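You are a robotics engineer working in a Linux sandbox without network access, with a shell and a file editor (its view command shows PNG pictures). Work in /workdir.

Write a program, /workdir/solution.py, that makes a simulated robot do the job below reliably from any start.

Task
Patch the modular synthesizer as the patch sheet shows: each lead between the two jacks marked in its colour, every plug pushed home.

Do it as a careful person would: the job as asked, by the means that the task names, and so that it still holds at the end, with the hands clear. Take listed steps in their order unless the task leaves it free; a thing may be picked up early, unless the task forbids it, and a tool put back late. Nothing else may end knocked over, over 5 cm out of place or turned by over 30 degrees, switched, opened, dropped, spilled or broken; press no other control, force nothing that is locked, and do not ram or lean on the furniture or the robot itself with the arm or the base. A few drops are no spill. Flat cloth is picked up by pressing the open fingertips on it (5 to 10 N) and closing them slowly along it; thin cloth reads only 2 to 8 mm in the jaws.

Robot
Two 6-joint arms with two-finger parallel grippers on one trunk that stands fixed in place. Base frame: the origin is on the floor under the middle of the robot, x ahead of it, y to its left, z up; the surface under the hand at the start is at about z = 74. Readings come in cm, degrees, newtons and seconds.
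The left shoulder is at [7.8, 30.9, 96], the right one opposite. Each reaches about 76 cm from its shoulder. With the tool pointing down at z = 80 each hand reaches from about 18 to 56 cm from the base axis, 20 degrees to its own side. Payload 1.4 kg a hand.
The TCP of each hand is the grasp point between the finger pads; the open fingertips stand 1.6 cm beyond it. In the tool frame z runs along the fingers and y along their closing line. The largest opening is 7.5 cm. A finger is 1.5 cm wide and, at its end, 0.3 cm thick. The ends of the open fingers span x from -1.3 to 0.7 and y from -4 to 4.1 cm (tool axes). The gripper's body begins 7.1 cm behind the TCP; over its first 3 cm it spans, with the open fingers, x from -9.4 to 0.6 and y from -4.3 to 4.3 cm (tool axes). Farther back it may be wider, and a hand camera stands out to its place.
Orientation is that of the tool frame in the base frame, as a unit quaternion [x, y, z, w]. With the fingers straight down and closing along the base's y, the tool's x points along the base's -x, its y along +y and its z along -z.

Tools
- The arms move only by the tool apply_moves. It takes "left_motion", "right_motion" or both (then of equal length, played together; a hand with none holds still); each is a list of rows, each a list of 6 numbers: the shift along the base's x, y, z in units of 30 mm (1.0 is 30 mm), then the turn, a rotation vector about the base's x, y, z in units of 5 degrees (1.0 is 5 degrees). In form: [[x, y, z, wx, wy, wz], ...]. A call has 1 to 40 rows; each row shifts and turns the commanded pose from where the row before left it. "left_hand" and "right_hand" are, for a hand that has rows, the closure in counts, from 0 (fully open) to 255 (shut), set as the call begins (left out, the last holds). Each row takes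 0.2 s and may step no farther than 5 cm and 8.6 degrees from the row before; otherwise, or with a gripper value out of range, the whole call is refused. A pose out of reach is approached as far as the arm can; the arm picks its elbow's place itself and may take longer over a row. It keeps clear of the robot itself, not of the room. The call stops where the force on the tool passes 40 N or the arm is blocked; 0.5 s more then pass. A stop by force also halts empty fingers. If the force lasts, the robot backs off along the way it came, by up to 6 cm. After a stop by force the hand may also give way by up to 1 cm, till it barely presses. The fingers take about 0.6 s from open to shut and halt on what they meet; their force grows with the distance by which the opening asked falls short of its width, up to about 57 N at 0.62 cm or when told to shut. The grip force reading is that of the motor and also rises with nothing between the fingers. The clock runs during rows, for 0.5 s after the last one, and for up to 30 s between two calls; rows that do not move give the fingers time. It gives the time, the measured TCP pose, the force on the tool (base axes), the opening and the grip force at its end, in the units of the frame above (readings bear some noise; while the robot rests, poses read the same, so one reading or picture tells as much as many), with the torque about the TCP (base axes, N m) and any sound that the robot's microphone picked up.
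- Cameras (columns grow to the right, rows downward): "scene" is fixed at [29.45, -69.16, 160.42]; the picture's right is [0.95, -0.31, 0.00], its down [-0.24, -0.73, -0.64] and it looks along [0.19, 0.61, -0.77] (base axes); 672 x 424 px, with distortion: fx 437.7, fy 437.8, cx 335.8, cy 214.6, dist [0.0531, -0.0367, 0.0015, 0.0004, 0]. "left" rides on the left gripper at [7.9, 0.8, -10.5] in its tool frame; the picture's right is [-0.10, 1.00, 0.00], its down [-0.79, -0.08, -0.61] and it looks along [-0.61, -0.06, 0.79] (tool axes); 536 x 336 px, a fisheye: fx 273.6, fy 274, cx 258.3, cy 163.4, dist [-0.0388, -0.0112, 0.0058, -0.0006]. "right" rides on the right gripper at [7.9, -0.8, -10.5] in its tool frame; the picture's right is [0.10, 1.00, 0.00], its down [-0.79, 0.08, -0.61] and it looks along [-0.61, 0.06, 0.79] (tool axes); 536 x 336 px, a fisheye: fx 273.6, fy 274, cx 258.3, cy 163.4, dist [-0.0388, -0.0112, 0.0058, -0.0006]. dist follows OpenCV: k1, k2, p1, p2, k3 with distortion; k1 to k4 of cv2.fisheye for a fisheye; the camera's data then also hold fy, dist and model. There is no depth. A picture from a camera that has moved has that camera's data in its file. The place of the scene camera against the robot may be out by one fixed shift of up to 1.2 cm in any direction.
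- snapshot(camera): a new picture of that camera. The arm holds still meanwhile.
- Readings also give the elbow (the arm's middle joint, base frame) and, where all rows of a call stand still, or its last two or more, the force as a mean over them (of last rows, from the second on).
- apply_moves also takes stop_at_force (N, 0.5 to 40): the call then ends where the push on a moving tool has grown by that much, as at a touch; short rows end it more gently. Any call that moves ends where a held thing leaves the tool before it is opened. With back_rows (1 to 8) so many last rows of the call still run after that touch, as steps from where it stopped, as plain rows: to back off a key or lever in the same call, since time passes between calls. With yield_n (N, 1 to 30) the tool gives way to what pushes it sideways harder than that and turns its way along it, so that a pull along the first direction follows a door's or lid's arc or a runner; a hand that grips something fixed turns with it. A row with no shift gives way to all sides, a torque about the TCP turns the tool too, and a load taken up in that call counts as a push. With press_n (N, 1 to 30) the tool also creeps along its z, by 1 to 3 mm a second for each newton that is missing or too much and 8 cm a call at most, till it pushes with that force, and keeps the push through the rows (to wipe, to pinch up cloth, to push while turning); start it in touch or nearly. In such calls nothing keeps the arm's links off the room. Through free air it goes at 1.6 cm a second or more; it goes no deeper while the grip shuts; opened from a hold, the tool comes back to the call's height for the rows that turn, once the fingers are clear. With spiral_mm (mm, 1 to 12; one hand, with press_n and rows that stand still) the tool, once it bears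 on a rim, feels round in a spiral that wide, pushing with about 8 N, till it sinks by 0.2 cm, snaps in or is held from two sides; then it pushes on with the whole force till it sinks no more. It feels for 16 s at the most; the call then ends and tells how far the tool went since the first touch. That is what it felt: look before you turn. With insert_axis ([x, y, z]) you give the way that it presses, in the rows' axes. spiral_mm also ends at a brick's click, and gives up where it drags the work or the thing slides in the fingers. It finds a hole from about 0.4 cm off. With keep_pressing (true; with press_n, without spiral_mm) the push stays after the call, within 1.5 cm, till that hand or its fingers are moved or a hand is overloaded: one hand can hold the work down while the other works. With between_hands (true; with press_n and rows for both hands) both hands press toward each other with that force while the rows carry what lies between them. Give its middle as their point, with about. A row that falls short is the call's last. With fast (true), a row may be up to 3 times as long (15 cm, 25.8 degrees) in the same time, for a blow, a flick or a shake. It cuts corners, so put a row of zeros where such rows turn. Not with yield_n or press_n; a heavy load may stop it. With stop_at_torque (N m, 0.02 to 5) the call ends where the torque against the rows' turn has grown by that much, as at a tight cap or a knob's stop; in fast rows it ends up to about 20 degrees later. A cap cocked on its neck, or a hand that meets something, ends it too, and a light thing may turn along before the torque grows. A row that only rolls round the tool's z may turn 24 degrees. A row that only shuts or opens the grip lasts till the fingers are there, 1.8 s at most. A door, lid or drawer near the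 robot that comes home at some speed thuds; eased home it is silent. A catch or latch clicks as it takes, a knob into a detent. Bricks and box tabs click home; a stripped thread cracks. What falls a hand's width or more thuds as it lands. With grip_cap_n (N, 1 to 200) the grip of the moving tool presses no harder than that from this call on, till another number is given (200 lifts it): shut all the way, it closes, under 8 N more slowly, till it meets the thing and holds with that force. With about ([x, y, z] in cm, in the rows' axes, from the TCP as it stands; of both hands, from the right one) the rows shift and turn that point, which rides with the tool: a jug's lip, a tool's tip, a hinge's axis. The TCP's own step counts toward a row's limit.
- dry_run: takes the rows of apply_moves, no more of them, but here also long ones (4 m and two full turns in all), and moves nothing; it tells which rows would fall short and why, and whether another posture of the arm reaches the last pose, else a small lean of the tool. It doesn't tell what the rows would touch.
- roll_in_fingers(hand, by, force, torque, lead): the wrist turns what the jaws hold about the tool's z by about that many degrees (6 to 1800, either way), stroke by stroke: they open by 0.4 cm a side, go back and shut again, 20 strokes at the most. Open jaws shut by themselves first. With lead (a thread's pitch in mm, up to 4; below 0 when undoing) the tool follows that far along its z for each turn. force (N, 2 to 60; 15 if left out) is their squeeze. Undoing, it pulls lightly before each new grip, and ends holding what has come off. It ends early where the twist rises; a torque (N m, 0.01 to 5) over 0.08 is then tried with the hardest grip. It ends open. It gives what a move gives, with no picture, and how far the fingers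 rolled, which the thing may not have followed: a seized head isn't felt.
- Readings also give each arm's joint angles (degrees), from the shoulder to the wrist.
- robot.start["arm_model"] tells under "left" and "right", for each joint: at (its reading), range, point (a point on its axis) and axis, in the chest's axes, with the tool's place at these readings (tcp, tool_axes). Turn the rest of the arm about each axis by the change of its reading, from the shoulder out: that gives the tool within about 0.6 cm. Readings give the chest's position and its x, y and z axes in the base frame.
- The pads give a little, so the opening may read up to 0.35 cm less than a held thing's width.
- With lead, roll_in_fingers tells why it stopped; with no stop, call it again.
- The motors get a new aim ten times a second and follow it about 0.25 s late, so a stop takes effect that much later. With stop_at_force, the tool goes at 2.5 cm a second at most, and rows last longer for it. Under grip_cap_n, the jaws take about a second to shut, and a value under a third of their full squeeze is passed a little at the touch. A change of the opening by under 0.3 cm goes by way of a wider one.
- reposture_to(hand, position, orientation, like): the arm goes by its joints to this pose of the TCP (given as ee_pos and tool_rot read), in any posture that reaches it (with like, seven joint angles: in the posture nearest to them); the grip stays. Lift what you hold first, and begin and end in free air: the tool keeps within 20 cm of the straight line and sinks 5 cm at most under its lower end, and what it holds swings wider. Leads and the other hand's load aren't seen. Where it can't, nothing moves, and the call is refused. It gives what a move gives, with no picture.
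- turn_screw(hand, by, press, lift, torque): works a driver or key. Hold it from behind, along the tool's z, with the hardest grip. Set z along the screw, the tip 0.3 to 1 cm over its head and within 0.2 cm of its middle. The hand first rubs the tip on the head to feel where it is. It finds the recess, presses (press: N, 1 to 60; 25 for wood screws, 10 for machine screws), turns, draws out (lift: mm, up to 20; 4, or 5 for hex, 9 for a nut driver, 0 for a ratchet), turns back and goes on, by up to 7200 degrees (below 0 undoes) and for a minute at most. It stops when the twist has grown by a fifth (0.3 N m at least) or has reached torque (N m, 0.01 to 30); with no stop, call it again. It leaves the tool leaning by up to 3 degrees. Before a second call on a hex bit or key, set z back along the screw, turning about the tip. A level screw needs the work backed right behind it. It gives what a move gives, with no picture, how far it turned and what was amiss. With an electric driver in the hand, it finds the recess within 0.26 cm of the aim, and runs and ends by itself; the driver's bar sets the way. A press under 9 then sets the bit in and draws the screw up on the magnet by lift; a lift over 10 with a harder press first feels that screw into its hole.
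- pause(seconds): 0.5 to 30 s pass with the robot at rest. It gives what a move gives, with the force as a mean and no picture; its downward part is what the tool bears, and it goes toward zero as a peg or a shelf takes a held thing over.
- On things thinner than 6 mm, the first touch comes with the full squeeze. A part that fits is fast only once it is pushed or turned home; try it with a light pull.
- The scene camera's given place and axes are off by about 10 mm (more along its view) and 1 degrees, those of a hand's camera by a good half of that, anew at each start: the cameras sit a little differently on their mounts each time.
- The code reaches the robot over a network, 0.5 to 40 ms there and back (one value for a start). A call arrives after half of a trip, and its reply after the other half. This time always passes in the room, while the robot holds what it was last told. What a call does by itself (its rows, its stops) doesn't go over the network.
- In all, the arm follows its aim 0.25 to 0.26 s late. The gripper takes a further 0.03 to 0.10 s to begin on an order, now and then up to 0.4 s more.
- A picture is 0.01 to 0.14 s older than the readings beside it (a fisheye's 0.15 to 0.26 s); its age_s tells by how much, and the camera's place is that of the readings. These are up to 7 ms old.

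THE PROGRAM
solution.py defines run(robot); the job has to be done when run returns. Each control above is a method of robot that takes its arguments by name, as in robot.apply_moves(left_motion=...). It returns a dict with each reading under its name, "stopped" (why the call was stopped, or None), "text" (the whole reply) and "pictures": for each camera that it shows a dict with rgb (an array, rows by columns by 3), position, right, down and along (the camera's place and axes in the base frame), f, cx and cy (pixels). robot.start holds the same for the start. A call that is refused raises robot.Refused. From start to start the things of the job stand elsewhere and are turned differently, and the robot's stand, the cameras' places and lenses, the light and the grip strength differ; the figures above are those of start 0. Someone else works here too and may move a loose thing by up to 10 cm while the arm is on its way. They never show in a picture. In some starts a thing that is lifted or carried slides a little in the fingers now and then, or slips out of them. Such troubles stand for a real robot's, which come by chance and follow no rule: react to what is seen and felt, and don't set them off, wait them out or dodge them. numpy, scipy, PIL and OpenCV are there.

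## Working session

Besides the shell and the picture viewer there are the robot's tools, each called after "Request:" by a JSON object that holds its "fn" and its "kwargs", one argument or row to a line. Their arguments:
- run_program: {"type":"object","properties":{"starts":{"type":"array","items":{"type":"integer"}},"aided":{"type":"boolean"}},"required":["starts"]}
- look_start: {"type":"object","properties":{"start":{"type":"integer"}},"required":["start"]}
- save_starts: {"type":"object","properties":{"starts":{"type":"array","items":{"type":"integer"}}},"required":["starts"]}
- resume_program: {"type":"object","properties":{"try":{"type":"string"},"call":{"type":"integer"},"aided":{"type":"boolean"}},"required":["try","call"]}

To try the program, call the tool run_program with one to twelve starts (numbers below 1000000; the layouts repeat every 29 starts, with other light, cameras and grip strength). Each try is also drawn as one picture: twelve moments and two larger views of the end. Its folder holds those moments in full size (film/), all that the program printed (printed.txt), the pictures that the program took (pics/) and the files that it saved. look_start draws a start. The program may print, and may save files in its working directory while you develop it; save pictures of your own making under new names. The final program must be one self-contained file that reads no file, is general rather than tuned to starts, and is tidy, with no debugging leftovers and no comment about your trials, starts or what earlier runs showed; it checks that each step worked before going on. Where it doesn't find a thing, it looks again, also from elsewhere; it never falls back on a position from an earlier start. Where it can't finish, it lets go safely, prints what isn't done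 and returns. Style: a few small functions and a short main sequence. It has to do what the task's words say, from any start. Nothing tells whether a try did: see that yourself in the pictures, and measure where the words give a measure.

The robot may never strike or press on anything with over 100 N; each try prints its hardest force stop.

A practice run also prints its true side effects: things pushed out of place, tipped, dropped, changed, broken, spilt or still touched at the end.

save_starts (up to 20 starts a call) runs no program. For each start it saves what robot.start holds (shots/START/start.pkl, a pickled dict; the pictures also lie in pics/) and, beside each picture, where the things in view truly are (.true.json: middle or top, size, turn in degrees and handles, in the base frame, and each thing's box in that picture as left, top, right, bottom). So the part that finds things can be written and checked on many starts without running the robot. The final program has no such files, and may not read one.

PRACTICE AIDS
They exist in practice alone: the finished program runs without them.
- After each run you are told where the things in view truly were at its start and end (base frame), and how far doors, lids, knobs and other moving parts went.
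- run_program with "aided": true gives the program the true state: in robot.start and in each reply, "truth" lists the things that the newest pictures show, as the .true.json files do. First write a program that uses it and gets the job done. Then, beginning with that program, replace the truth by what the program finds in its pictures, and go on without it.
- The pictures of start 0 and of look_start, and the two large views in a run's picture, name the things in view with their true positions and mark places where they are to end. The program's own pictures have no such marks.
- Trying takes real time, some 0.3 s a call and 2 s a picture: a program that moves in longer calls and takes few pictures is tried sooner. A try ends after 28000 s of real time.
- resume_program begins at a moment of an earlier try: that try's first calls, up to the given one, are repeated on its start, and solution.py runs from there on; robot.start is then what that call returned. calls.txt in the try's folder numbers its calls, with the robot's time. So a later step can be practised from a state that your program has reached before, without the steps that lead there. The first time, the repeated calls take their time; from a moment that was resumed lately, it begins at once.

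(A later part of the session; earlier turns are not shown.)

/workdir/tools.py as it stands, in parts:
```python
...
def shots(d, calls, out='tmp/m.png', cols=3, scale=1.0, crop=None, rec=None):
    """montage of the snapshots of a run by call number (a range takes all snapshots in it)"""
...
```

```bash
cd /workdir
python3 summ.py runs/032_start210 runs/032_start94 runs/032_start205
```

```text
runs/032_start210
    yellow 2 [15] (-1,23,h-1) L r0 p(0, 0) a0.9 z0.9 p49 T4 d0.8 | | 12N 16N
    yellow 4 [53] (1,28,h32) L r0 p(0, 0) a0.3 z1.0 p49 T2 d0.9 | 24N
   TROUBLE the purple plug did not stay in its jack [80] (1,-41,h-2) L r-10 p(0, -15) a0.9 z1.2 p48 s0.6 T6 s0.6 s0.6 d0.7 ~~~s0.6 d0.4 T6 s0.6 d-0.2 s0.6 d0.5 ~~~s0.6 d0.6 T6 s0.5 d-0.3 s0.6 d0.4 ~~~s0.6 d0.4 T6 s0.5 d0.1 s0.6 d0.6 ~~~d0.7 T8 s0.6 d-0.3 s0.5 d0.8 |
   CHECK purple 6 gone 
    purple 6 [162] (-0,-36,h-54) R r35 p(0, 0) a0.3 z1.0 p48 s0.6 T2 d1.0 | 16N 20N
   TROUBLE the fingers missed the purple plug [194] (-0,-33,h59) R r50 p(0, 0) RELAY left margin
   TROUBLE the purple plug is not where it was [228] (-11,-24,h65) R r50 p(0, 0) RELAY left margin share0.58 share0.54
   TROUBLE the purple plug is not where it was [258] (-11,-24,h65) R r50 p(0, 0) RELAY left margin share0.54
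   TROUBLE the purple plug is not where it was [286] (-3,-37,h-111) L r0 p(5, 0) RELAY left margin share0.60 share0.45
   TROUBLE no loose purple plug is to be seen 
   TROUBLE the blue plug is not where it was [324] (0,-23,h4) L r-25 p(0, 0) share0.51
   TROUBLE the blue plug is not where it was [341] (0,-23,h6) R r55 p(0, 0) share0.39
   TROUBLE the blue plug is not where it was [361] (0,-24,h4) L r-25 p(0, 0) share0.61 share0.52
   TROUBLE no loose blue plug is to be seen 
    red 8 [393] (-1,31,h-0) L r0 p(0, 0) a0.2 z0.9 p48 T2 d1.5 NOPANEL d3.3 ~~~NOPANEL d3.4 !!apply_moves None ['heard: pop'] T0 d0.1 ~d0.8
    red 10 [429] (0,34,h47) L r0 p(0, 0) a0.1 z1.0 p49 T2 d-0.3 d1.0 | 20N
   TROUBLE the hand cannot bring a plug to its jack [462] (-2,-25,h21) L r-35 p(0, 0) a1.5 z0.8 p42
   TROUBLE a plug sits badly in the hand [486] (-3,-27,h-7) R r45 p(0, 0) share0.58
    orange 15 [508] (-0,-26,h2) L r-35 p(0, 0) a0.8 z1.0 p51 T2 d0.8 | 16N 20N
    orange 14 [540] (-0,-28,h-33) L r-30 p(0, 0) a0.3 z1.2 p44 T6 d-0.2 ~d0.6 | | 16N 20N
    green 11 [583] (-2,40,h0) L r0 p(0, 0) a0.6 z1.0 p49 T2 d1.0 | 20N
    green 12 [612] (-6,29,h69) L r0 p(0, -30) a0.8 z1.0 p49 T4 d0.0 ~d0.8 | 24N
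   TROUBLE the fingers missed the purple plug [662] (-8,-24,h66) R r50 p(0, 0) RELAY left margin share0.74
   TROUBLE the fingers missed the purple plug [694] (-8,-24,h65) R r50 p(0, 0) RELAY left margin
   TROUBLE the left arm stopped short [726] (-10,-33,h-57) L r0 p(0, 0) RELAY left margin share0.70 share0.73 !!apply_moves stopped in row 30 (left hand): the force on the tool passed its limit at 40 N (the readings are fr
   TROUBLE no hand gets at a plug !!apply_moves stopped in row 27 (left hand): the force on the tool passed its limit at 44 N (the readings are fr !!apply_moves None ["left hand out of reach, approached as far as the arm can: row 1 (row 1: the arm can't take  [761] (-1,-23,h73) R r50 p(0, 0)
   TROUBLE no loose purple plug is to be seen 
    blue 13 [789] (-1,-23,h6) L r-25 p(10, 0) RELAY right margin [803] (-2,-22,h-0) L r-25 p(0, 0) a0.4 z0.9 p48 T4 d0.8 | 20N
   TROUBLE the left arm stopped short [832] (1,-23,h-37) L r0 p(0, 30) !!apply_moves stopped in row 14 (left hand): the force on the tool passed its limit at 47 N (the readings are fr
    blue 9 [848] (1,-23,h-36) L r0 p(0, 30) a0.8 z1.1 p49 T0 d-0.3 d0.9 | 20N
   TROUBLE the purple plug is not where it was [894] (-11,-27,h76) R r45 p(0, 0) RELAY left margin share0.71 share0.51
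   TROUBLE the purple plug is not where it was [923] (-8,-23,h74) R r45 p(0, 0) RELAY left margin share0.53
   TROUBLE the purple plug is not where it was [952] (-8,-23,h73) R r45 p(0, 0) RELAY left margin share0.46
   TROUBLE no loose purple plug is to be seen 
runs/032_start94
    yellow 2 [15] (-1,23,h-1) L r0 p(0, 0) a0.5 z0.9 p48 T2 d1.1 | 20N
    yellow 4 [44] (1,28,h30) L r0 p(0, 0) a0.8 z0.9 p48 T6 d0.9 | | 20N
   TROUBLE the purple plug did not stay in its jack [84] (1,-41,h-2) L r-10 p(0, -15) a0.9 z1.4 p51 s0.5 T2 s0.4 s0.5 d0.5 ~~~s0.4 d0.5 T2 s0.4 s0.4 d0.5 ~~~s0.4 d0.5 T4 s0.4 d-0.3 s0.4 d0.6 ~~~s0.4 d0.6 |
   CHECK purple 6 gone 
    purple 6 [147] (1,-38,h-55) R r35 p(0, 0) a0.1 z1.0 p48 T2 d1.1 | 16N 20N
    purple 5 [172] (-8,-3,h11) L r0 p(0, 0) a0.1 z0.9 p49 T0 d1.2 | 20N
   TROUBLE the fingers missed the blue plug [204] (-2,-23,h14) L r-25 p(0, 0)
    blue 13 [222] (-11,-24,h6) R r55 p(0, 0) RELAY right margin share0.65 a-0.0 z1.5 p51 T0 s0.6 d1.1 | 16N 20N
    blue 9 [256] (-11,-24,h-31) L r0 p(5, 0) RELAY right margin [272] (-10,-29,h-42) L r0 p(5, 0) RELAY left margin [290] (-10,-27,h-89) L r0 p(0, 30) a0.3 z0.8 p51 T0 d-0.1 ~~~d1.2 | 16N 20N
    red 8 [321] (-1,31,h-1) L r0 p(0, 0) a0.7 z0.9 p49 T2 d-0.3 d1.1 | 20N
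    red 10 [348] (1,35,h43) L r0 p(0, 0) a0.7 z0.9 p48 T2 d-0.4 !!apply_moves stopped in row 7 (left hand): the force on the tool passed its limit at 40 N (the readings are fro d0.1 ~d1.2 | 20N
    orange 15 [381] (-3,-25,h16) L r-30 p(0, 0) a1.0 z0.9 p49 T6 d-0.1 ~~~d0.9 | 20N
    orange 14 [416] (6,-30,h-29) L r-30 p(0, 0) a-0.0 z0.8 p51 T0 d1.0 | 20N
    green 11 [445] (-1,40,h-1) L r0 p(0, 0) a0.5 z0.9 p49 T2 d0.1 ~d1.1 | 20N
    green 12 [474] (-6,30,h72) L r-25 p(0, -30) a1.2 z0.9 p51 T4 d0.0 ~d0.9 | 16N 20N
runs/032_start205
    yellow 2 [15] (9,24,h0) L r0 p(0, 0) a1.2 z0.9 p50 T6 d-0.1 ~d0.7 | 24N
    yellow 4 [43] (6,26,h21) L r0 p(0, 0) a1.4 z0.9 p50 T6 d0.8 | 20N
    purple 6 twist [94] (12,-41,h3) R r0 p(0, 0) a-0.3 z0.9 p48 T0 d0.9 | 16N 20N
    purple 5 [124] (6,-39,h-44) L r0 p(0, 0) a0.6 z1.1 p48 T4 d0.9 | 24N
    blue 13 twist [177] (9,-24,h3) L r0 p(0, 0) a0.8 z1.0 p49 T0 d1.0 | 20N
    blue 9 [206] (7,-25,h-37) L r0 p(5, 15) a0.9 z1.1 p51 T0 d1.1 | 20N
    orange 15 twist [245] (10,-32,h3) R r0 p(0, 0) a1.1 z0.9 p50 T0 d0.9 | 16N 20N
    orange 14 [271] (8,-33,h-35) L r0 p(0, 0) a0.7 z0.9 p48 T0 d0.9 | 20N
    red 8 twist [315] (8,33,h-0) L r0 p(0, 0) a0.5 z0.9 p50 T0 d-0.3 d1.1 | 20N
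    red 10 [341] (6,35,h32) L r0 p(0, 0) a1.3 z1.0 p49 T0 d-0.0 ~d1.0 | 20N
    green 11 twist [391] (7,41,h-0) L r0 p(0, 0) a0.9 z0.9 p49 T0 d1.1 | 20N
   TROUBLE the left arm stopped short [417] (-0,30,h59) L r0 p(0, -15) !!apply_moves None ["left hand out of reach, approached as far as the arm can: row 4 (row 4: the arm would meet 
   TROUBLE the left arm stopped short [429] (-0,29,h59) L r0 p(0, -15) !!apply_moves None ["left hand out of reach, approached as far as the arm can: row 5 (row 5: the arm would meet 
   TROUBLE the left arm stopped short [441] (-0,29,h59) L r0 p(0, -15) !!apply_moves None ["left hand out of reach, approached as far as the arm can: row 5 (row 5: the arm would meet 
   TROUBLE the green plug is not where it was [465] (4,28,h-5) L r0 p(0, 0) RELAY left margin share0.00
   TROUBLE the green plug is not where it was [488] (4,28,h-5) L r0 p(0, 0) RELAY left margin share0.00
   TROUBLE the green plug is not where it was [511] (4,28,h-5) L r0 p(0, 0) RELAY left margin share0.00
   TROUBLE no loose green plug is to be seen 
    green 12 [541] (-0,29,h59) L r0 p(5, -15) a0.3 z0.7 p52 T0 d0.1 ~~~d1.1 | 20N
```

```bash
cd /workdir && cat show.py summ.py tools.py t60.py; grep -n "TROUBLE\|HOME" runs/032_start210/dbg.txt | head -30
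```

```text
"""show.py dir from to [colour] [exclude regex]"""
import pickle,sys,re
d=sys.argv[1]; a,b=int(sys.argv[2]),int(sys.argv[3]); name=sys.argv[4] if len(sys.argv)>4 else None; ex=sys.argv[5] if len(sys.argv)>5 else 'XXX'
T={}
try:
    for l in pickle.load(open(d+'/log.pkl','rb')):
        if l[0]=='truth' and name: T[l[1]]=[(*t['centre'],round(t['yaw']+90),t['tilt']) for t in l[2] if t['name']==name+' plug']
except Exception as e: print(e)
last=None
for line in open(d+'/dbg.txt'):
    n=int(line[1:line.index(']')]) if line[0]=='[' else -1
    if not a<=n<=b or "None ['stops so far" in line: continue
    if ' dq ' in line: line=line[:line.index(' dq ')]+line[line.index(' F '):]
    if not re.search(ex,line): print(re.sub(r'\s+',' ',line.rstrip()).replace('[ ','[')[:200])
    if n in T and T[n]!=last: print('    TRUE',T[n]); last=T[n]
"""summ.py dirs: one line per plug"""
import sys,re
for d in sys.argv[1:]:
    print(d); cur=[]
    for l in open(d+'/dbg.txt'):
        m=re.match(r'\[(\d+)\] +(\S+) ?(.*)',l)
        if not m: continue
        n,k,r=m.groups(); v=[float(x) for x in re.findall(r'-?\d+\.?\d*',r)]
        if k=='plan' and not r.rstrip().endswith('[]'):
            o=min(eval(r[r.index('[('):])); cur.append('[%s] (%.0f,%.0f,h%.0f) %s r%d p%s'%(n,v[0],v[1],v[3],o[1][0].upper(),o[3],o[4])); first=True
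        elif k=='relay': cur.append('RELAY '+' '.join(r.split()[:2]))
        elif k=='plug' and v[0]<.75: cur.append('share%.2f'%v[0])
        elif k=='held':
            if first: cur.append('a%.1f z%.1f p%.0f'%(v[2],v[4],v[5])); first=False
            if v[0]<.62: cur.append('s%.1f'%v[0])
            if 'False' in r: cur.append('NOPANEL')
            if v[-3]>-.4: cur.append('d%.1f'%v[-3])
        elif k=='try': cur.append('T'+r.strip())
        elif k=='stir': cur.append('~')
        elif k=='regrip': cur.append('|')
        elif k=='push' and 'True' in r: cur.append('%dN'%v[0])
        elif k=='!!' and 'heard: snap' not in r: cur.append('!!'+r[:110])
        elif k=='twist': cur.append('twist')
        elif k in('HOME','TROUBLE','CHECK'): print('  ',k if k!='HOME' else '',r.strip(),' '.join(cur).replace('~ ','~')); cur=[]
import cv2, numpy as np, sys, glob
def mont(files, out, cols=2, scale=1.0, crop=None):
    ims=[cv2.imread(f) if isinstance(f,str) else f for f in files]
    if crop: ims=[i[crop[1]:crop[3],crop[0]:crop[2]] for i in ims]
    ims=[cv2.resize(i,None,fx=scale,fy=scale,interpolation=cv2.INTER_CUBIC if scale>1 else cv2.INTER_AREA) if scale!=1 else i for i in ims]
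    h=max(i.shape[0] for i in ims); w=max(i.shape[1] for i in ims)
    rows=-(-len(ims)//cols); M=np.zeros((rows*h,cols*w,3),np.uint8)
    for k,i in enumerate(ims):
        i=i.copy()
        if isinstance(files[k],str): cv2.putText(i,files[k].split('/')[-1][:-4],(3,14),0,0.5,(0,255,255),1)
        M[k//cols*h:k//cols*h+i.shape[0],k%cols*w:k%cols*w+i.shape[1]]=i
    cv2.imwrite(out,M)
def fitpic(view, half=40, k=5, flip=False):
    px,ed,w,mis=view.fit[:4]; c=px.mean(0).round().astype(int)
    im=np.pad(view.rgb[:,:,::-1].astype(np.uint8),((400,400),(400,400),(0,0)))[c[1]+400-half:c[1]+400+half,c[0]+400-half:c[0]+400+half]
    im=cv2.resize(im,None,fx=k,fy=k,interpolation=cv2.INTER_CUBIC)
    f=lambda p: tuple(((p-c+half+.5)*k-.5).round().astype(int).tolist())
    for p,e,ww in zip(px,ed,w):
        cv2.circle(im,f(p),1,(255,255,255),-1)
        if ww>.3: cv2.circle(im,f(e),2,(255,255,0),1)
    return im
def shots(d, calls, out='tmp/m.png', cols=3, scale=1.0, crop=None, rec=None):
    """montage of the snapshots of a run by call number (a range takes all snapshots in it)"""
    import pickle
    rec=rec or pickle.load(open(d+'/rec.pkl','rb')); ims=[]
    for n in calls:
        if rec[n][0]!='snapshot': continue
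        im=cv2.imdecode(list(rec[n][2]['pictures'].values())[0]['rgb'],1)[:,:,::-1].copy()
        if crop: im=im[crop[1]:crop[3],crop[0]:crop[2]].copy()
        im=cv2.resize(im,None,fx=scale,fy=scale,interpolation=cv2.INTER_CUBIC if scale>1 else cv2.INTER_AREA)
        cv2.putText(im,str(n),(3,14),0,0.5,(255,255,0),1); ims.append(im)
    mont(ims,out,cols)
"""t60.py run:call ... : true plug centres drawn in logged views"""
from core import *
import core,sys
from tools import *
ims=[];C={}
for a in sys.argv[1:]:
    d,n=a.split(':'); n=int(n); d='runs/'+d
    if d not in C: C[d]=load_run(d)
    log,rec=C[d]; l=[x for x in log if x[0]!='truth' and x[1]==n and 'v' in x[2]][0][2]; v=view_of(rec,l['v'])
    tr=[x for x in log if x[0]=='truth' and x[1]<=n][-1][2]
    im=cv2.resize(v.rgb[:,:,::-1].astype(np.uint8),None,fx=1.5,fy=1.5)
    for t in tr:
        if 'plug' in t['name']:
            p=v.project(np.array(t['centre']))*1.5; cv2.drawMarker(im,tuple(p.round().astype(int).tolist()),(0,255,0),0,10,1); cv2.putText(im,t['name'][:3],tuple(p.round().astype(int).tolist()),0,.4,(255,255,255))
    ims.append(im)
mont(ims,'tmp/m.png',2)
98:[50] HOME yellow 2
143:[76] HOME yellow 4
262:[152] TROUBLE the purple plug did not stay in its jack
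318:[189] HOME purple 6
347:[202] TROUBLE the fingers missed the purple plug
410:[232] TROUBLE the purple plug is not where it was
468:[260] TROUBLE the purple plug is not where it was
538:[290] TROUBLE the purple plug is not where it was
589:[316] TROUBLE no loose purple plug is to be seen
612:[326] TROUBLE the blue plug is not where it was
648:[344] TROUBLE the blue plug is not where it was
689:[365] TROUBLE the blue plug is not where it was
740:[390] TROUBLE no loose blue plug is to be seen
805:[426] HOME red 8
851:[456] HOME red 10
890:[472] TROUBLE the hand cannot bring a plug to its jack
930:[493] TROUBLE a plug sits badly in the hand
998:[536] HOME orange 15
1057:[580] HOME orange 14
1101:[607] HOME green 11
1155:[639] HOME green 12
1225:[669] TROUBLE the fingers missed the purple plug
1295:[701] TROUBLE the fingers missed the purple plug
1392:[734] TROUBLE the left arm stopped short
1449:[761] TROUBLE no hand gets at a plug
1505:[786] TROUBLE no loose purple plug is to be seen
1577:[828] HOME blue 13
1598:[838] TROUBLE the left arm stopped short
1662:[873] HOME blue 9
1727:[898] TROUBLE the purple plug is not where it was
```

```bash
cd /workdir && python3 show.py runs/032_start210 77 156 purple 'move|errors|marks|spot|trim'
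```

```text
    TRUE [(50.1, -20.4, 75.6, 0, 90), (50.1, -24.6, 75.6, 0, 90)]
[80] lookout purple right 2
[80] plan [0.9 -41.19 75.6 ] -1.66 [(316, 'left', 5, 0, (0, -15)), (257, 'left', 6, -10, (0, -15)), (347, 'right', 5, 50, (0, 0)), (263, 'right', 6, 35, (0, 0))]
[84] plug 0.93 [47.87 -21.25 76.47] [-0.01 1.62 0. ] -1.69
[84] flanks 0.00 0.00
[86] plug 0.92 [47.88 -21.66 76.09] [-0.01 0.21 0. ] -0.80
[86] flanks 0.00 0.00
    TRUE [(50.1, -20.5, 75.6, -1, 90), (50.1, -24.6, 75.6, 0, 90)]
    TRUE [(50.1, -20.8, 75.6, -3, 90), (50.1, -24.6, 75.6, 0, 90)]
[89] poise 0
    TRUE [(50.1, -21.3, 75.6, -16, 89), (50.1, -24.6, 75.6, 0, 90)]
    TRUE [(43.3, 8.5, 87.5, 2, 62), (49.1, -17.3, 75.6, -48, 90)]
[92] held 0.59 True 1.31 [0.91 -0.01 1.2 ] [47.52 -1.26] tip [-5.02 0.45 0.02]
[92] try 6
    TRUE [(45.8, 7.9, 83.9, 3, 67), (49.0, -17.0, 75.6, -51, 90)]
    TRUE [(45.8, 7.9, 83.9, 3, 67), (48.9, -17.0, 75.6, -51, 90)]
[94] held 0.56 True 1.31 [0.69 -0.02 1.25] [47.55 -0.87] tip [-0.43 0.07 0.23]
    TRUE [(45.6, 8.0, 83.7, 3, 66), (48.9, -17.1, 75.6, -50, 90)]
    TRUE [(45.5, 7.9, 83.7, 3, 66), (48.9, -17.0, 75.6, -50, 90)]
    TRUE [(45.7, 7.8, 83.7, 3, 66), (48.9, -17.0, 75.6, -50, 90)]
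    TRUE [(46.4, 7.5, 83.2, 3, 66), (48.9, -17.0, 75.6, -50, 90)]
[99] held 0.55 True 1.31 [0.61 -0.02 1.27] [47.88 -0.57] tip [0.65 -0.37 0.14]
[100] stir 2.50 [0.42 -0.24 0.26]
    TRUE [(46.3, 7.5, 83.1, 3, 66), (48.9, -17.0, 75.6, -50, 90)]
[101] stir 3.20 [0.46 -0.25 0.18]
    TRUE [(46.3, 7.6, 83.1, 2, 66), (48.9, -17.0, 75.6, -50, 90)]
[102] stir 4 [0.34 0.59 -0.78]
    TRUE [(45.5, 8.2, 82.6, 2, 65), (48.9, -17.0, 75.6, -51, 90)]
[103] held 0.55 True 1.31 [0.82 -0.03 1.24] [47.79 -0.91] tip [0.39 0.46 -0.85]
    TRUE [(44.3, 9.5, 84.8, 3, 67), (48.9, -17.0, 75.6, -47, 90)]
[104] try 6
    TRUE [(46.0, 8.1, 83.8, 3, 67), (48.9, -17.0, 75.6, -47, 90)]
[106] held 0.56 True 1.31 [0.7 -0.02 1.25] [47.92 -0.77] tip [-0.22 0.23 0.32]
    TRUE [(46.2, 7.8, 83.9, 3, 67), (48.9, -17.0, 75.6, -47, 90)]
    TRUE [(46.1, 7.8, 83.9, 3, 67), (48.9, -17.0, 75.6, -47, 90)]
    TRUE [(45.7, 8.0, 83.9, 3, 66), (48.9, -17.0, 75.6, -48, 90)]
    TRUE [(46.4, 7.8, 83.2, 3, 66), (48.9, -17.0, 75.6, -48, 90)]
[113] held 0.55 True 1.31 [0.75 -0.02 1.24] [47.63 -0.94] tip [0.49 -0.09 0.24]
[114] stir 2.50 [0.42 0.06 0.02]
    TRUE [(46.4, 7.8, 83.2, 3, 65), (48.9, -17.0, 75.6, -48, 90)]
[115] stir 3.20 [0.4 -0.01 0.06]
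[116] stir 4 [0.42 0.06 0.1 ]
[117] held 0.55 True 1.31 [0.67 -0.02 1.27] [47.84 -0.62] tip [0.56 -0.06 0.2 ]
    TRUE [(45.1, 8.7, 85.4, 4, 66), (48.9, -17.1, 75.6, -45, 90)]
[118] try 6
    TRUE [(45.7, 8.3, 83.6, 4, 67), (48.9, -17.1, 75.6, -50, 90)]
[120] held 0.48 True 1.31 [0.78 -0.01 1.23] [47.77 -1.15] tip [-0.27 0.43 0.01]
    TRUE [(45.5, 7.9, 83.5, 4, 67), (49.0, -17.1, 75.6, -50, 90)]
    TRUE [(46.1, 7.5, 83.0, 4, 66), (49.0, -17.0, 75.6, -51, 90)]
[123] held 0.55 True 1.31 [0.8 -0.02 1.22] [47.83 -0.45] tip [0.44 -0.34 -0.2 ]
[124] stir 2.50 [0.41 -0.2 0.22]
    TRUE [(46.1, 7.6, 83.0, 3, 66), (48.9, -17.1, 75.6, -36, 90)]
[125] stir 3.20 [0.39 -0.14 0.21]
    TRUE [(46.1, 7.6, 83.0, 3, 66), (48.9, -17.1, 75.6, -38, 90)]
[126] stir 4 [0.42 0.2 0.11]
    TRUE [(46.0, 7.9, 83.0, 3, 65), (48.9, -17.1, 75.6, -45, 90)]
[128] held 0.58 True 1.31 [0.88 -0.01 1.19] [47.37 -1.14] tip [0.36 0.01 -0.19]
    TRUE [(44.9, 9.3, 85.1, 4, 67), (48.9, -17.1, 75.6, -45, 90)]
[129] try 6
    TRUE [(45.8, 8.4, 83.6, 4, 67), (49.0, -17.1, 75.6, -49, 90)]
    TRUE [(45.8, 8.4, 83.6, 4, 67), (48.9, -17.1, 75.6, -48, 90)]
[131] held 0.51 True 1.31 [0.53 -0.02 1.31] [47.84 -0.33] tip [0.08 0.68 0.01]
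    TRUE [(45.8, 7.9, 83.6, 4, 67), (49.0, -17.0, 75.6, -49, 90)]
    TRUE [(45.8, 7.8, 83.6, 4, 67), (49.0, -17.0, 75.6, -49, 90)]
    TRUE [(45.7, 7.9, 83.6, 4, 67), (49.0, -17.0, 75.6, -50, 90)]
    TRUE [(46.3, 7.7, 83.1, 3, 66), (49.0, -17.0, 75.6, -50, 90)]
[138] held 0.55 True 1.31 [0.71 -0.02 1.26] [47.71 -0.73] tip [0.58 -0.19 0. ]
[139] stir 2.50 [0.42 -0.12 0.14]
[140] stir 3.20 [0.43 -0.1 0.03]
[141] stir 4 [0.45 -0.06 0.13]
[142] held 0.68 True 1.31 [0.66 -0.01 1.27] [45.07 -0.89] tip [0.66 -0.17 0.26]
    TRUE [(44.9, 9.0, 85.5, 4, 68), (49.0, -17.0, 75.6, -45, 90)]
[143] try 8
    TRUE [(46.0, 8.2, 84.1, 3, 68), (49.0, -17.0, 75.6, -45, 90)]
[145] held 0.57 True 1.31 [0.62 -0.01 1.28] [47.92 -0.84] tip [-0.35 0.27 0.4 ]
    TRUE [(46.0, 8.0, 84.1, 3, 67), (49.0, -17.0, 75.6, -45, 90)]
    TRUE [(46.5, 7.8, 83.3, 3, 67), (49.0, -17.0, 75.6, -48, 90)]
[148] held 0.46 True 1.31 [0.42 -0.02 1.35] [50.69 -0.46] tip [0.82 -0.08 -0.07]
    TRUE [(44.9, 10.9, 74.7, 262, 90), (48.2, -17.7, 75.6, 126, 90)]
[151] regrip [0.09 0.06 -0.18 -0.01 0.25 -0.14]
[152] TROUBLE the purple plug did not stay in its jack
```

```bash
cd /workdir && python3 -c "
from tools import *
shots('runs/032_start210', range(80,153), cols=4, scale=1.0, crop=(100,40,440,300))
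"
```

```text
(no output)
```

View /workdir/tmp/m.png

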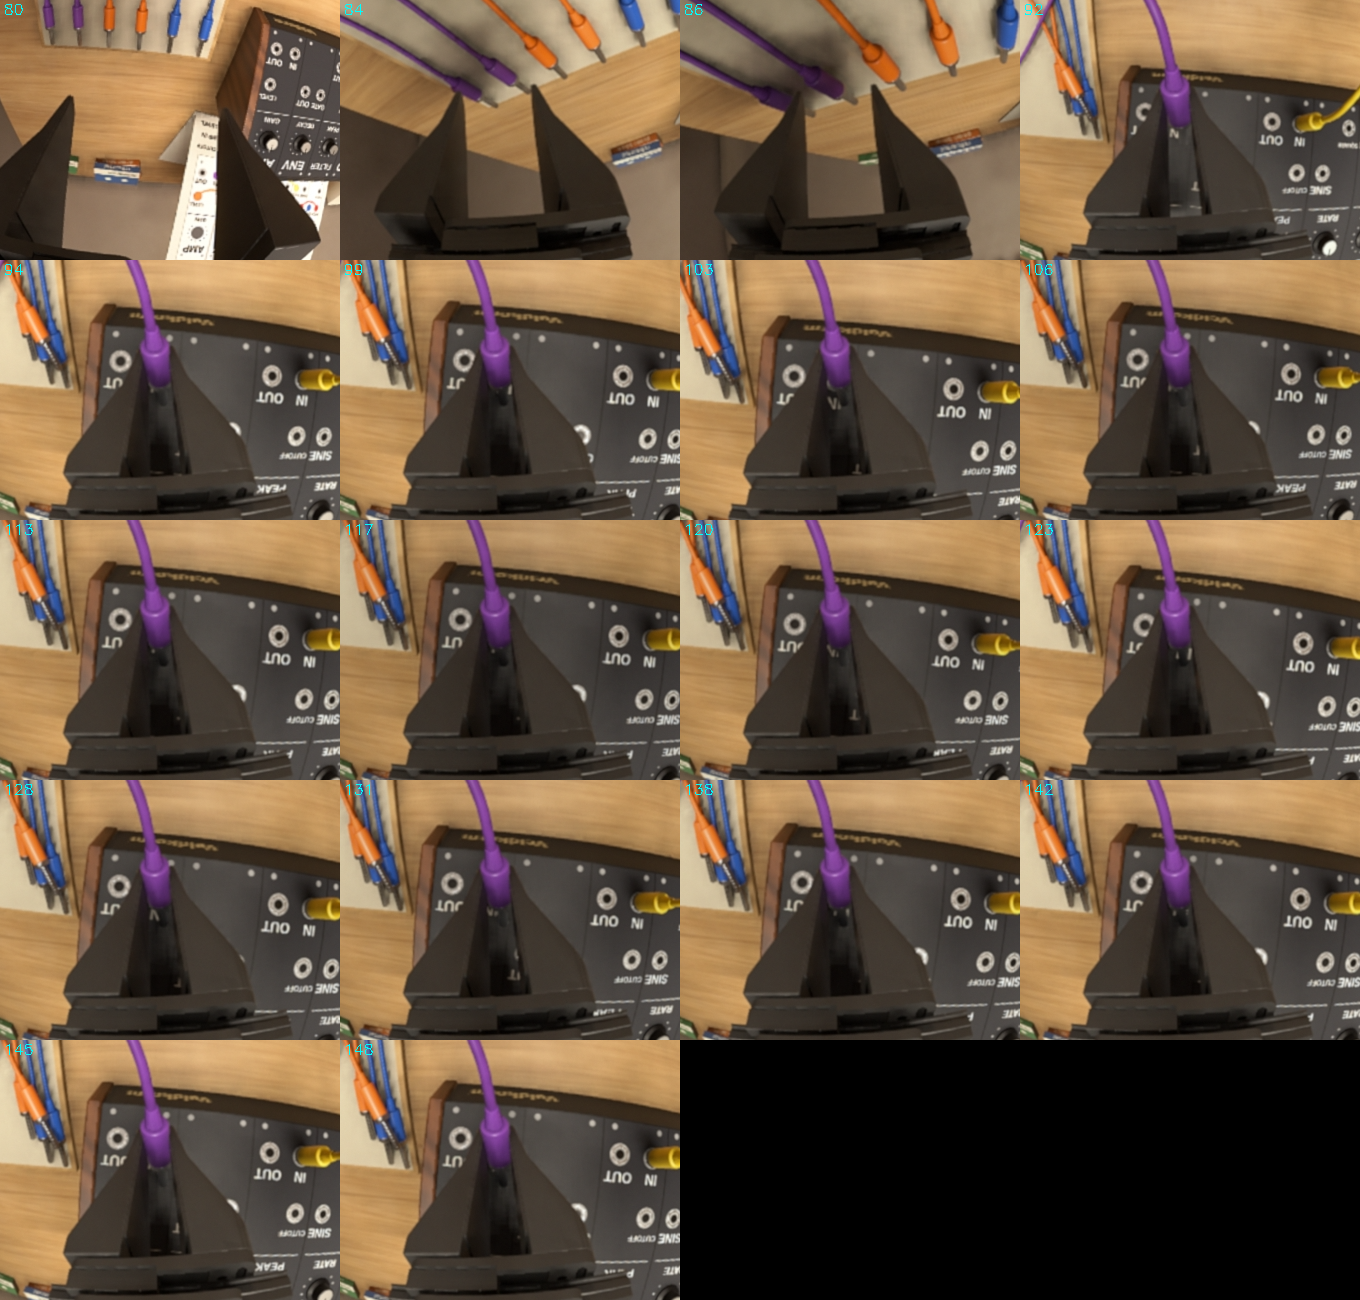

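```bash
cd /workdir && python3 show.py runs/032_start210 156 190 purple 'move|errors|marks|spot|trim'; echo; python3 show.py runs/032_start210 80 92 purple 'errors|marks|spot|trim'; echo; python3 show.py runs/032_start94 84 140 purple 'move|errors|marks|spot|trim|stir'
```

```text
    TRUE [(44.9, 10.9, 74.7, 262, 90), (48.2, -17.7, 75.6, 126, 90)]
[159] final
[159] final
[159] seen yellow 2 [0.74 0.81]
[159] seen yellow 4 [0.8 0.82]
[159] seen purple 6 [0. 0.]
[159] CHECK purple 6 gone
[162] lookout purple right 1
[162] plan [-0.05 -36.34 75.6 ] -54.37 [(312, 'left', 5, 0, (0, 0)), (254, 'left', 6, -10, (0, 0)), (308, 'right', 5, 50, (0, 0)), (225, 'right', 6, 35, (0, 0))]
[164] plug 0.93 [46.93 -15.87 75.54] [0. -0.53 0. ] -54.54
[164] flanks 0.00 0.00
[166] plug 0.87 [46.74 -15.8 75.81] [0.02 -1.79 0. ] -54.73
[166] flanks 0.00 0.00
[169] poise 0
    TRUE [(44.9, 10.9, 74.7, 262, 90), (48.2, -17.7, 75.6, 125, 90)]
    TRUE [(42.4, 13.9, 75.4, 233, 73), (42.6, 7.4, 86.5, 162, 36)]
    TRUE [(42.4, 13.9, 75.4, 233, 73), (42.7, 7.4, 86.5, 162, 36)]
[171] held 0.60 True 1.26 [0.3 -0.01 1. ] [47.92 0.03] tip [-4.3 -0.73 0.03]
[171] try 2
    TRUE [(42.2, 13.9, 74.8, 216, 82), (44.8, 7.8, 83.5, 162, 37)]
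[173] held 0.84 True 1.26 [0.31 -0.01 0.98] [47.76 -0.06] tip [-0.66 -0.21 -0.12]
    TRUE [(42.2, 13.9, 74.8, 216, 82), (45.2, 8.0, 83.7, 162, 38)]
    TRUE [(42.2, 13.9, 74.9, 218, 81), (45.3, 8.0, 83.7, 162, 38)]
    TRUE [(42.2, 13.9, 74.9, 217, 81), (45.2, 8.0, 83.7, 162, 38)]
    TRUE [(42.2, 13.9, 74.8, 216, 82), (44.8, 7.8, 83.7, 161, 36)]
    TRUE [(42.2, 13.9, 74.8, 216, 82), (46.0, 7.8, 82.3, 161, 36)]
[180] held 0.84 True 1.26 [0.29 -0.01 0.99] [47.89 -0.48] tip [1.04 -0.05 -0.02]
    TRUE [(43.6, 20.7, 74.8, 244, 82), (45.9, 7.7, 82.3, 166, 37)]
[183] regrip [0.38 -0.41 -0.24 0.1 0.38 -0.62]
[185] push 12 False [1.66 -0.1 0.09 0.84 -1.07 -0.08] [-13.2 -6. 7.7] 1.28
    TRUE [(43.7, 20.9, 74.8, 248, 82), (46.5, 7.8, 81.6, 164, 36)]
    TRUE [(44.0, 22.1, 74.8, 253, 82), (47.1, 7.8, 80.7, 164, 36)]
[186] push 16 True [2.87 -0.15 0.22 1.09 -0.93 -0.13] [-14.7 -4.6 11.5] 1.29
[187] push 20 True [2.97 -0.12 0.23 0.23 -0.1 -0.6 ] [-17.1 -4.9 18.9] 1.29
    TRUE [(44.0, 22.1, 74.8, 253, 82), (47.2, 7.8, 80.7, 164, 35)]
[189] HOME purple 6

    TRUE [(50.1, -20.4, 75.6, 0, 90), (50.1, -24.6, 75.6, 0, 90)]
[80] lookout purple right 2
[80] plan [0.9 -41.19 75.6 ] -1.66 [(316, 'left', 5, 0, (0, -15)), (257, 'left', 6, -10, (0, -15)), (347, 'right', 5, 50, (0, 0)), (263, 'right', 6, 35, (0, 0))]
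[81] move right 13 [24.79 -52.05 99.87] err [-0.21 -0.05 -0.13] [0.05 0.22 -0.21] F [4. -4.7 3.1] w 7.47
[82] move left 34 [42.36 -16.92 84.62] err [-0.63 0.35 -0.98] [1.71 1.19 -0.21] F [1.6 -2.6 -2.8] w 3.70
[84] plug 0.93 [47.87 -21.25 76.47] [-0.01 1.62 0. ] -1.69
[84] flanks 0.00 0.00
[85] move left 5 [45.67 -18.97 80.02] err [-1.02 1.08 -1.95] [3.26 2.25 -0.39] F [-5.2 9.4 2.2] w 3.70
[86] plug 0.92 [47.88 -21.66 76.09] [-0.01 0.21 0. ] -0.80
[86] flanks 0.00 0.00
[87] move left 9 [47.92 -21.41 77.24] err [-0.22 -0.09 0.36] [-0.03 -0.46 0. ] F [-2.6 4.6 4.8] w 3.70
    TRUE [(50.1, -20.5, 75.6, -1, 90), (50.1, -24.6, 75.6, 0, 90)]
[88] move left 7 [48.01 -21.4 77.12] err [-0.12 -0.09 0.54] [-0.23 -0.43 0.1 ] F [-2.7 4.2 5.3] w 1.81
    TRUE [(50.1, -20.8, 75.6, -3, 90), (50.1, -24.6, 75.6, 0, 90)]
[89] poise 0
    TRUE [(50.1, -21.3, 75.6, -16, 89), (50.1, -24.6, 75.6, 0, 90)]
[91] move left 42 [42.49 8.03 89.48] err [0.23 0.42 -0.09] [1.07 -0.8 -0.13] F [-10.6 4.5 -1.8] w 1.31
    TRUE [(43.3, 8.5, 87.5, 2, 62), (49.1, -17.3, 75.6, -48, 90)]
[92] held 0.59 True 1.31 [0.91 -0.01 1.2 ] [47.52 -1.26] tip [-5.02 0.45 0.02]
[92] try 6

    TRUE [(50.1, -20.4, 75.6, 0, 90), (50.1, -24.6, 75.6, 0, 90)]
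[84] lookout purple right 2
[84] plan [0.89 -41.23 75.6 ] -2.09 [(316, 'left', 5, 0, (0, -15)), (257, 'left', 6, -10, (0, -15)), (347, 'right', 5, 50, (0, 0)), (263, 'right', 6, 35, (0, 0))]
[88] plug 0.90 [47.44 -21.41 76.47] [-0. 1.04 0. ] -2.30
[88] flanks 0.00 0.00
[90] plug 0.90 [47.48 -21.83 76.11] [-0.02 -0.05 -0. ] -1.60
[90] flanks 0.00 0.00
    TRUE [(50.1, -21.3, 75.6, -6, 90), (50.1, -24.6, 75.6, -1, 90)]
[93] poise 0
    TRUE [(49.7, -21.1, 75.6, -16, 89), (50.1, -24.6, 75.6, -1, 90)]
    TRUE [(42.9, 8.4, 87.5, -3, 53), (48.5, -21.2, 75.6, -54, 90)]
[96] held 0.46 True 1.29 [0.88 -0.05 1.35] [51.08 -0.39] tip [-4.83 0.53 -0.56]
[96] try 2
    TRUE [(45.7, 7.9, 84.3, -1, 57), (48.3, -21.1, 75.6, -53, 90)]
[98] held 0.43 True 1.29 [0.91 -0.05 1.34] [51.08 -0.14] tip [-0.59 0.02 0.15]
    TRUE [(45.7, 7.9, 84.2, -1, 57), (48.3, -21.1, 75.6, -53, 90)]
    TRUE [(46.4, 7.9, 83.5, -2, 57), (48.3, -21.0, 75.6, -53, 90)]
[101] held 0.46 True 1.29 [0.9 -0.04 1.34] [50.88 -0.45] tip [0.54 -0.05 0.34]
    TRUE [(46.3, 7.9, 83.4, -2, 56), (48.3, -21.1, 75.6, -53, 90)]
    TRUE [(46.2, 7.9, 83.4, -2, 56), (48.3, -21.0, 75.6, -53, 90)]
[105] held 0.42 True 1.29 [0.91 -0.04 1.34] [50.77 -0.3 ] tip [0.52 -0.02 0.05]
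    TRUE [(44.4, 8.4, 85.7, -1, 57), (48.4, -20.9, 75.6, -54, 90)]
[106] try 2
    TRUE [(45.8, 8.0, 84.1, -2, 58), (48.3, -20.8, 75.6, -55, 90)]
[108] held 0.43 True 1.29 [0.94 -0.05 1.33] [50.9 -0.13] tip [-0.4 0.11 0.14]
    TRUE [(46.3, 7.7, 84.2, -1, 59), (48.3, -20.7, 75.6, -54, 90)]
    TRUE [(46.3, 7.9, 84.2, -1, 59), (48.3, -20.7, 75.6, -54, 90)]
    TRUE [(46.1, 8.0, 84.2, -1, 58), (48.3, -20.7, 75.6, -54, 90)]
    TRUE [(45.9, 8.0, 84.2, -1, 58), (48.3, -20.7, 75.6, -54, 90)]
    TRUE [(46.6, 7.9, 83.6, -2, 57), (48.3, -20.7, 75.6, -53, 90)]
[115] held 0.43 True 1.29 [0.93 -0.04 1.33] [51. -0.21] tip [0.5 -0.08 0.54]
    TRUE [(46.4, 7.9, 83.5, -2, 57), (48.3, -20.7, 75.6, -53, 90)]
[119] held 0.42 True 1.29 [0.9 -0.04 1.35] [50.97 -0.38] tip [0.53 -0.03 0.26]
    TRUE [(44.7, 8.3, 85.8, -2, 58), (48.3, -20.7, 75.6, -54, 90)]
[120] try 4
    TRUE [(45.3, 8.0, 83.6, -1, 59), (48.1, -20.7, 75.6, -54, 90)]
[122] held 0.43 True 1.29 [0.97 -0.05 1.33] [51. -0.12] tip [-0.31 0.31 -0.42]
    TRUE [(45.6, 7.9, 83.6, -1, 60), (48.1, -20.7, 75.6, -54, 90)]
    TRUE [(45.6, 7.9, 83.5, -1, 60), (48.1, -20.7, 75.6, -54, 90)]
    TRUE [(45.6, 7.8, 83.4, -1, 60), (48.1, -20.7, 75.6, -54, 90)]
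    TRUE [(45.6, 7.8, 83.4, 0, 60), (48.1, -20.7, 75.6, -54, 90)]
    TRUE [(46.1, 7.4, 83.2, -1, 60), (48.1, -20.7, 75.6, -54, 90)]
[129] held 0.43 True 1.29 [0.93 -0.04 1.34] [51.01 -0.14] tip [0.61 -0.45 0.03]
    TRUE [(46.1, 7.5, 83.2, -1, 60), (48.1, -20.7, 75.6, -54, 90)]
    TRUE [(45.8, 7.6, 83.0, -1, 60), (48.1, -20.7, 75.6, -54, 90)]
    TRUE [(45.8, 7.8, 83.0, -1, 60), (48.1, -20.7, 75.6, -54, 90)]
[133] held 0.44 True 1.29 [0.96 -0.05 1.34] [50.9 -0.16] tip [0.57 -0.04 -0.41]
    TRUE [(39.9, 20.1, 74.7, 63, 90), (48.8, -19.2, 75.6, -54, 90)]
[136] regrip [0.15 0.1 -0.22 0.18 0.14 0.34]
[137] TROUBLE the purple plug did not stay in its jack
```

```bash
cd /workdir && cat t62.py t63.py t70.py
```

```text
"""dataset of picks and in-hand views with truth -> tmp/held.pkl"""
from core import *
import core,sys,glob,pickle,re
np.set_printoptions(suppress=True,linewidth=200,precision=2)
out=[]
for d in sys.argv[1:]:
    log,rec=load_run(d); L=open(d+'/dbg.txt').read()
    panel=[l[2]['panel'] for l in log if l[0]=='panel'][-1]
    T={l[1]:l[2] for l in log if l[0]=='truth'}
    def truth(n):
        while n not in T and n>0: n-=1
        return T[n]
    # offset of my frame from home plugs
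    offs=[]
    for m in re.finditer(r'\[(\d+)\] HOME (\w+) (\d+)',L):
        c=apply(seated(socket(panel,int(m[3]),0),HOME),(2.7,0,0))
        ts=[np.array(t['centre']) for t in truth(int(m[1])+1) if t['name']==m[2]+' plug']
        if ts:
            t=min(ts,key=lambda t:norm(t-c))
            if norm(t-c)<2.5: offs.append(np.r_[t-c,c])
    O=np.array(offs); mid=O[:,3:].mean(0); ang=-np.polyfit(O[:,4],O[:,0],1)[0]
    W=shift(*mid+O[:,:3].mean(0))@turn(0,0,np.degrees(ang))@shift(*-mid); off=O[:,:3].mean(0)
    cur=None
    for l in log:
        if l[0]=='plug':
            e=l[2]; c=apply(W@e['plug'],(2.7,0,0))
            ts=[t for t in truth(l[1]) if t['name']==e['colour']+' plug']
            t=min(ts,key=lambda t:norm(t['centre']-c)) if ts else None
            if t and norm(t['centre']-c)>3: t=None
            if cur is None or cur['held'] or l[1]-cur['picks'][-1]['n']>2: cur=dict(d=d,colour=e['colour'],picks=[],held=[],panel=panel,W=W); out.append(cur)
            cur['picks'].append(dict(n=l[1],e=e,t=t,after=[[x for x in truth(l[1]+k) if x['name']==e['colour']+' plug'] for k in (1,2,3)]))
        if l[0]=='held' and cur:
            e=l[2]; c=apply(W@e['plug'],(2.7,0,0))
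            ts=[t for t in truth(l[1]) if t['name']==e['colour']+' plug']
            t=min(ts,key=lambda t:norm(t['centre']-c)) if ts else None
            if t and norm(t['centre']-c)>3: t=None
            cur['held'].append(dict(n=l[1],e=e,t=t,pic=core._full(rec[e['v']['call']][2])['pictures'][e['v']['cam']]))
            if len(cur['held'])==1:
                n=cur['picks'][-1]['n']; s=e['v']['cam']
                class R: start=core._full(rec[0][2])
                a=Arm(R,s); a.read(rec[n-1][2]); m=re.findall(r'\[(\d+)\] +errors %s \[([^\]]*)\]'%s,L); a.errors=np.array([[float(x) for x in r.split()] for k,r in m if int(k)<=n][-1])
                a.read(rec[n+3][2]); cur['grip']=a.pose
                for p in cur['picks']: p['pic']=core._full(rec[p['e']['v']['call']][2])['pictures'][s]
out=[o for o in out if o['held']]
pickle.dump(out,open('tmp/held.pkl','wb')); print(len(out))
from core import *
import pickle
np.set_printoptions(suppress=True,linewidth=200,precision=2)
D=pickle.load(open('tmp/held.pkl','rb'))
def true_held(o,h):
    """true along, z, tilt of tool over plug"""
    e=h['e']; t=h['t']
    if t is None: return None
    p=e['plug']; hd=heading(p[:,0]); est_tilt=90+np.degrees(np.arcsin(p[2,0]))
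    q=shift(*apply(inv(o['W']),t['centre']))@frame(p[:3,:3])
    ax=np.cross((0,0,1),p[:3,0]); ax/=norm(ax)
    q=shift(*q[:3,3])@turn(*ax*(est_tilt-t['tilt']))@frame(p[:3,:3])@shift(-2.7,0,0)
    return q
def params(plug,tool):
    g=inv(plug)@tool; return np.r_[g[0,3],g[2,3],np.degrees(np.arcsin(g[0,2]))]
if __name__=='__main__':
  rows=[]
  for o in D:
    p=o['picks'][-1]; h=o['held'][0]; q=true_held(o,h)
    if q is None or p['t'] is None or len(o['picks'])<2: continue
    pl=p['e']['plug']; tl=-np.degrees(np.arcsin(pl[2,0]))
    a=min(p['after'][2],key=lambda t:norm(np.subtract(t['centre'],p['t']['centre'])))
    prior=params(pl,o['grip']); est=params(h['e']['plug'],h['e']['tool']); tr=params(q,h['e']['tool'])
    rows.append((o['d'][5:],o['colour'],h['n'],tl,90-p['t']['tilt'],90-a['tilt'],*prior,*est,*tr))
  A=np.array([r[3:] for r in rows])
  print(len(A),'tilt est-true',np.mean(A[:,0]-A[:,1]),np.std(A[:,0]-A[:,1]))
  print('true',A[:,9:].mean(0),A[:,9:].std(0)); print('prior-true',(A[:,3:6]-A[:,9:]).mean(0),(A[:,3:6]-A[:,9:]).std(0)); print('est-true',(A[:,6:9]-A[:,9:]).mean(0),(A[:,6:9]-A[:,9:]).std(0))
  for r,a in zip(rows,A):
    if abs(a[0])>3 or a[1]>2 or abs(a[11]-48.5)>3 or abs(a[6]-a[9])>.7 or abs(a[3]-a[9])>.8: print('%-14s %-7s %4d'%r[:3],'tilt %5.1f %2d %2d'%tuple(a[:3]),'prior',a[3:6].round(1),'est',a[6:9].round(1),'true',a[9:].round(1))
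from t65 import *
import t65
def new(view,colour,arm,prior,state):
    p,_,s,_=fit_held(view,colour,arm,CARRY_GRASP if state is None else inv(state))
    if state is not None and s<=.6: return s,arm.pose@state,state
    return s,p,inv(arm.pose)@p
def tl(o):
    q=true_held(o,o['held'][0]); return 0 if q is None else abs(params(q,o['held'][0]['e']['tool'])[2]-48.3)
t65.D[:]=[o for i,o in enumerate(D) if tl(o)>1.5 or i%6==0]
pickle.dump(evaluate(new,'new',show=1),open('tmp/new.pkl','wb'))
```

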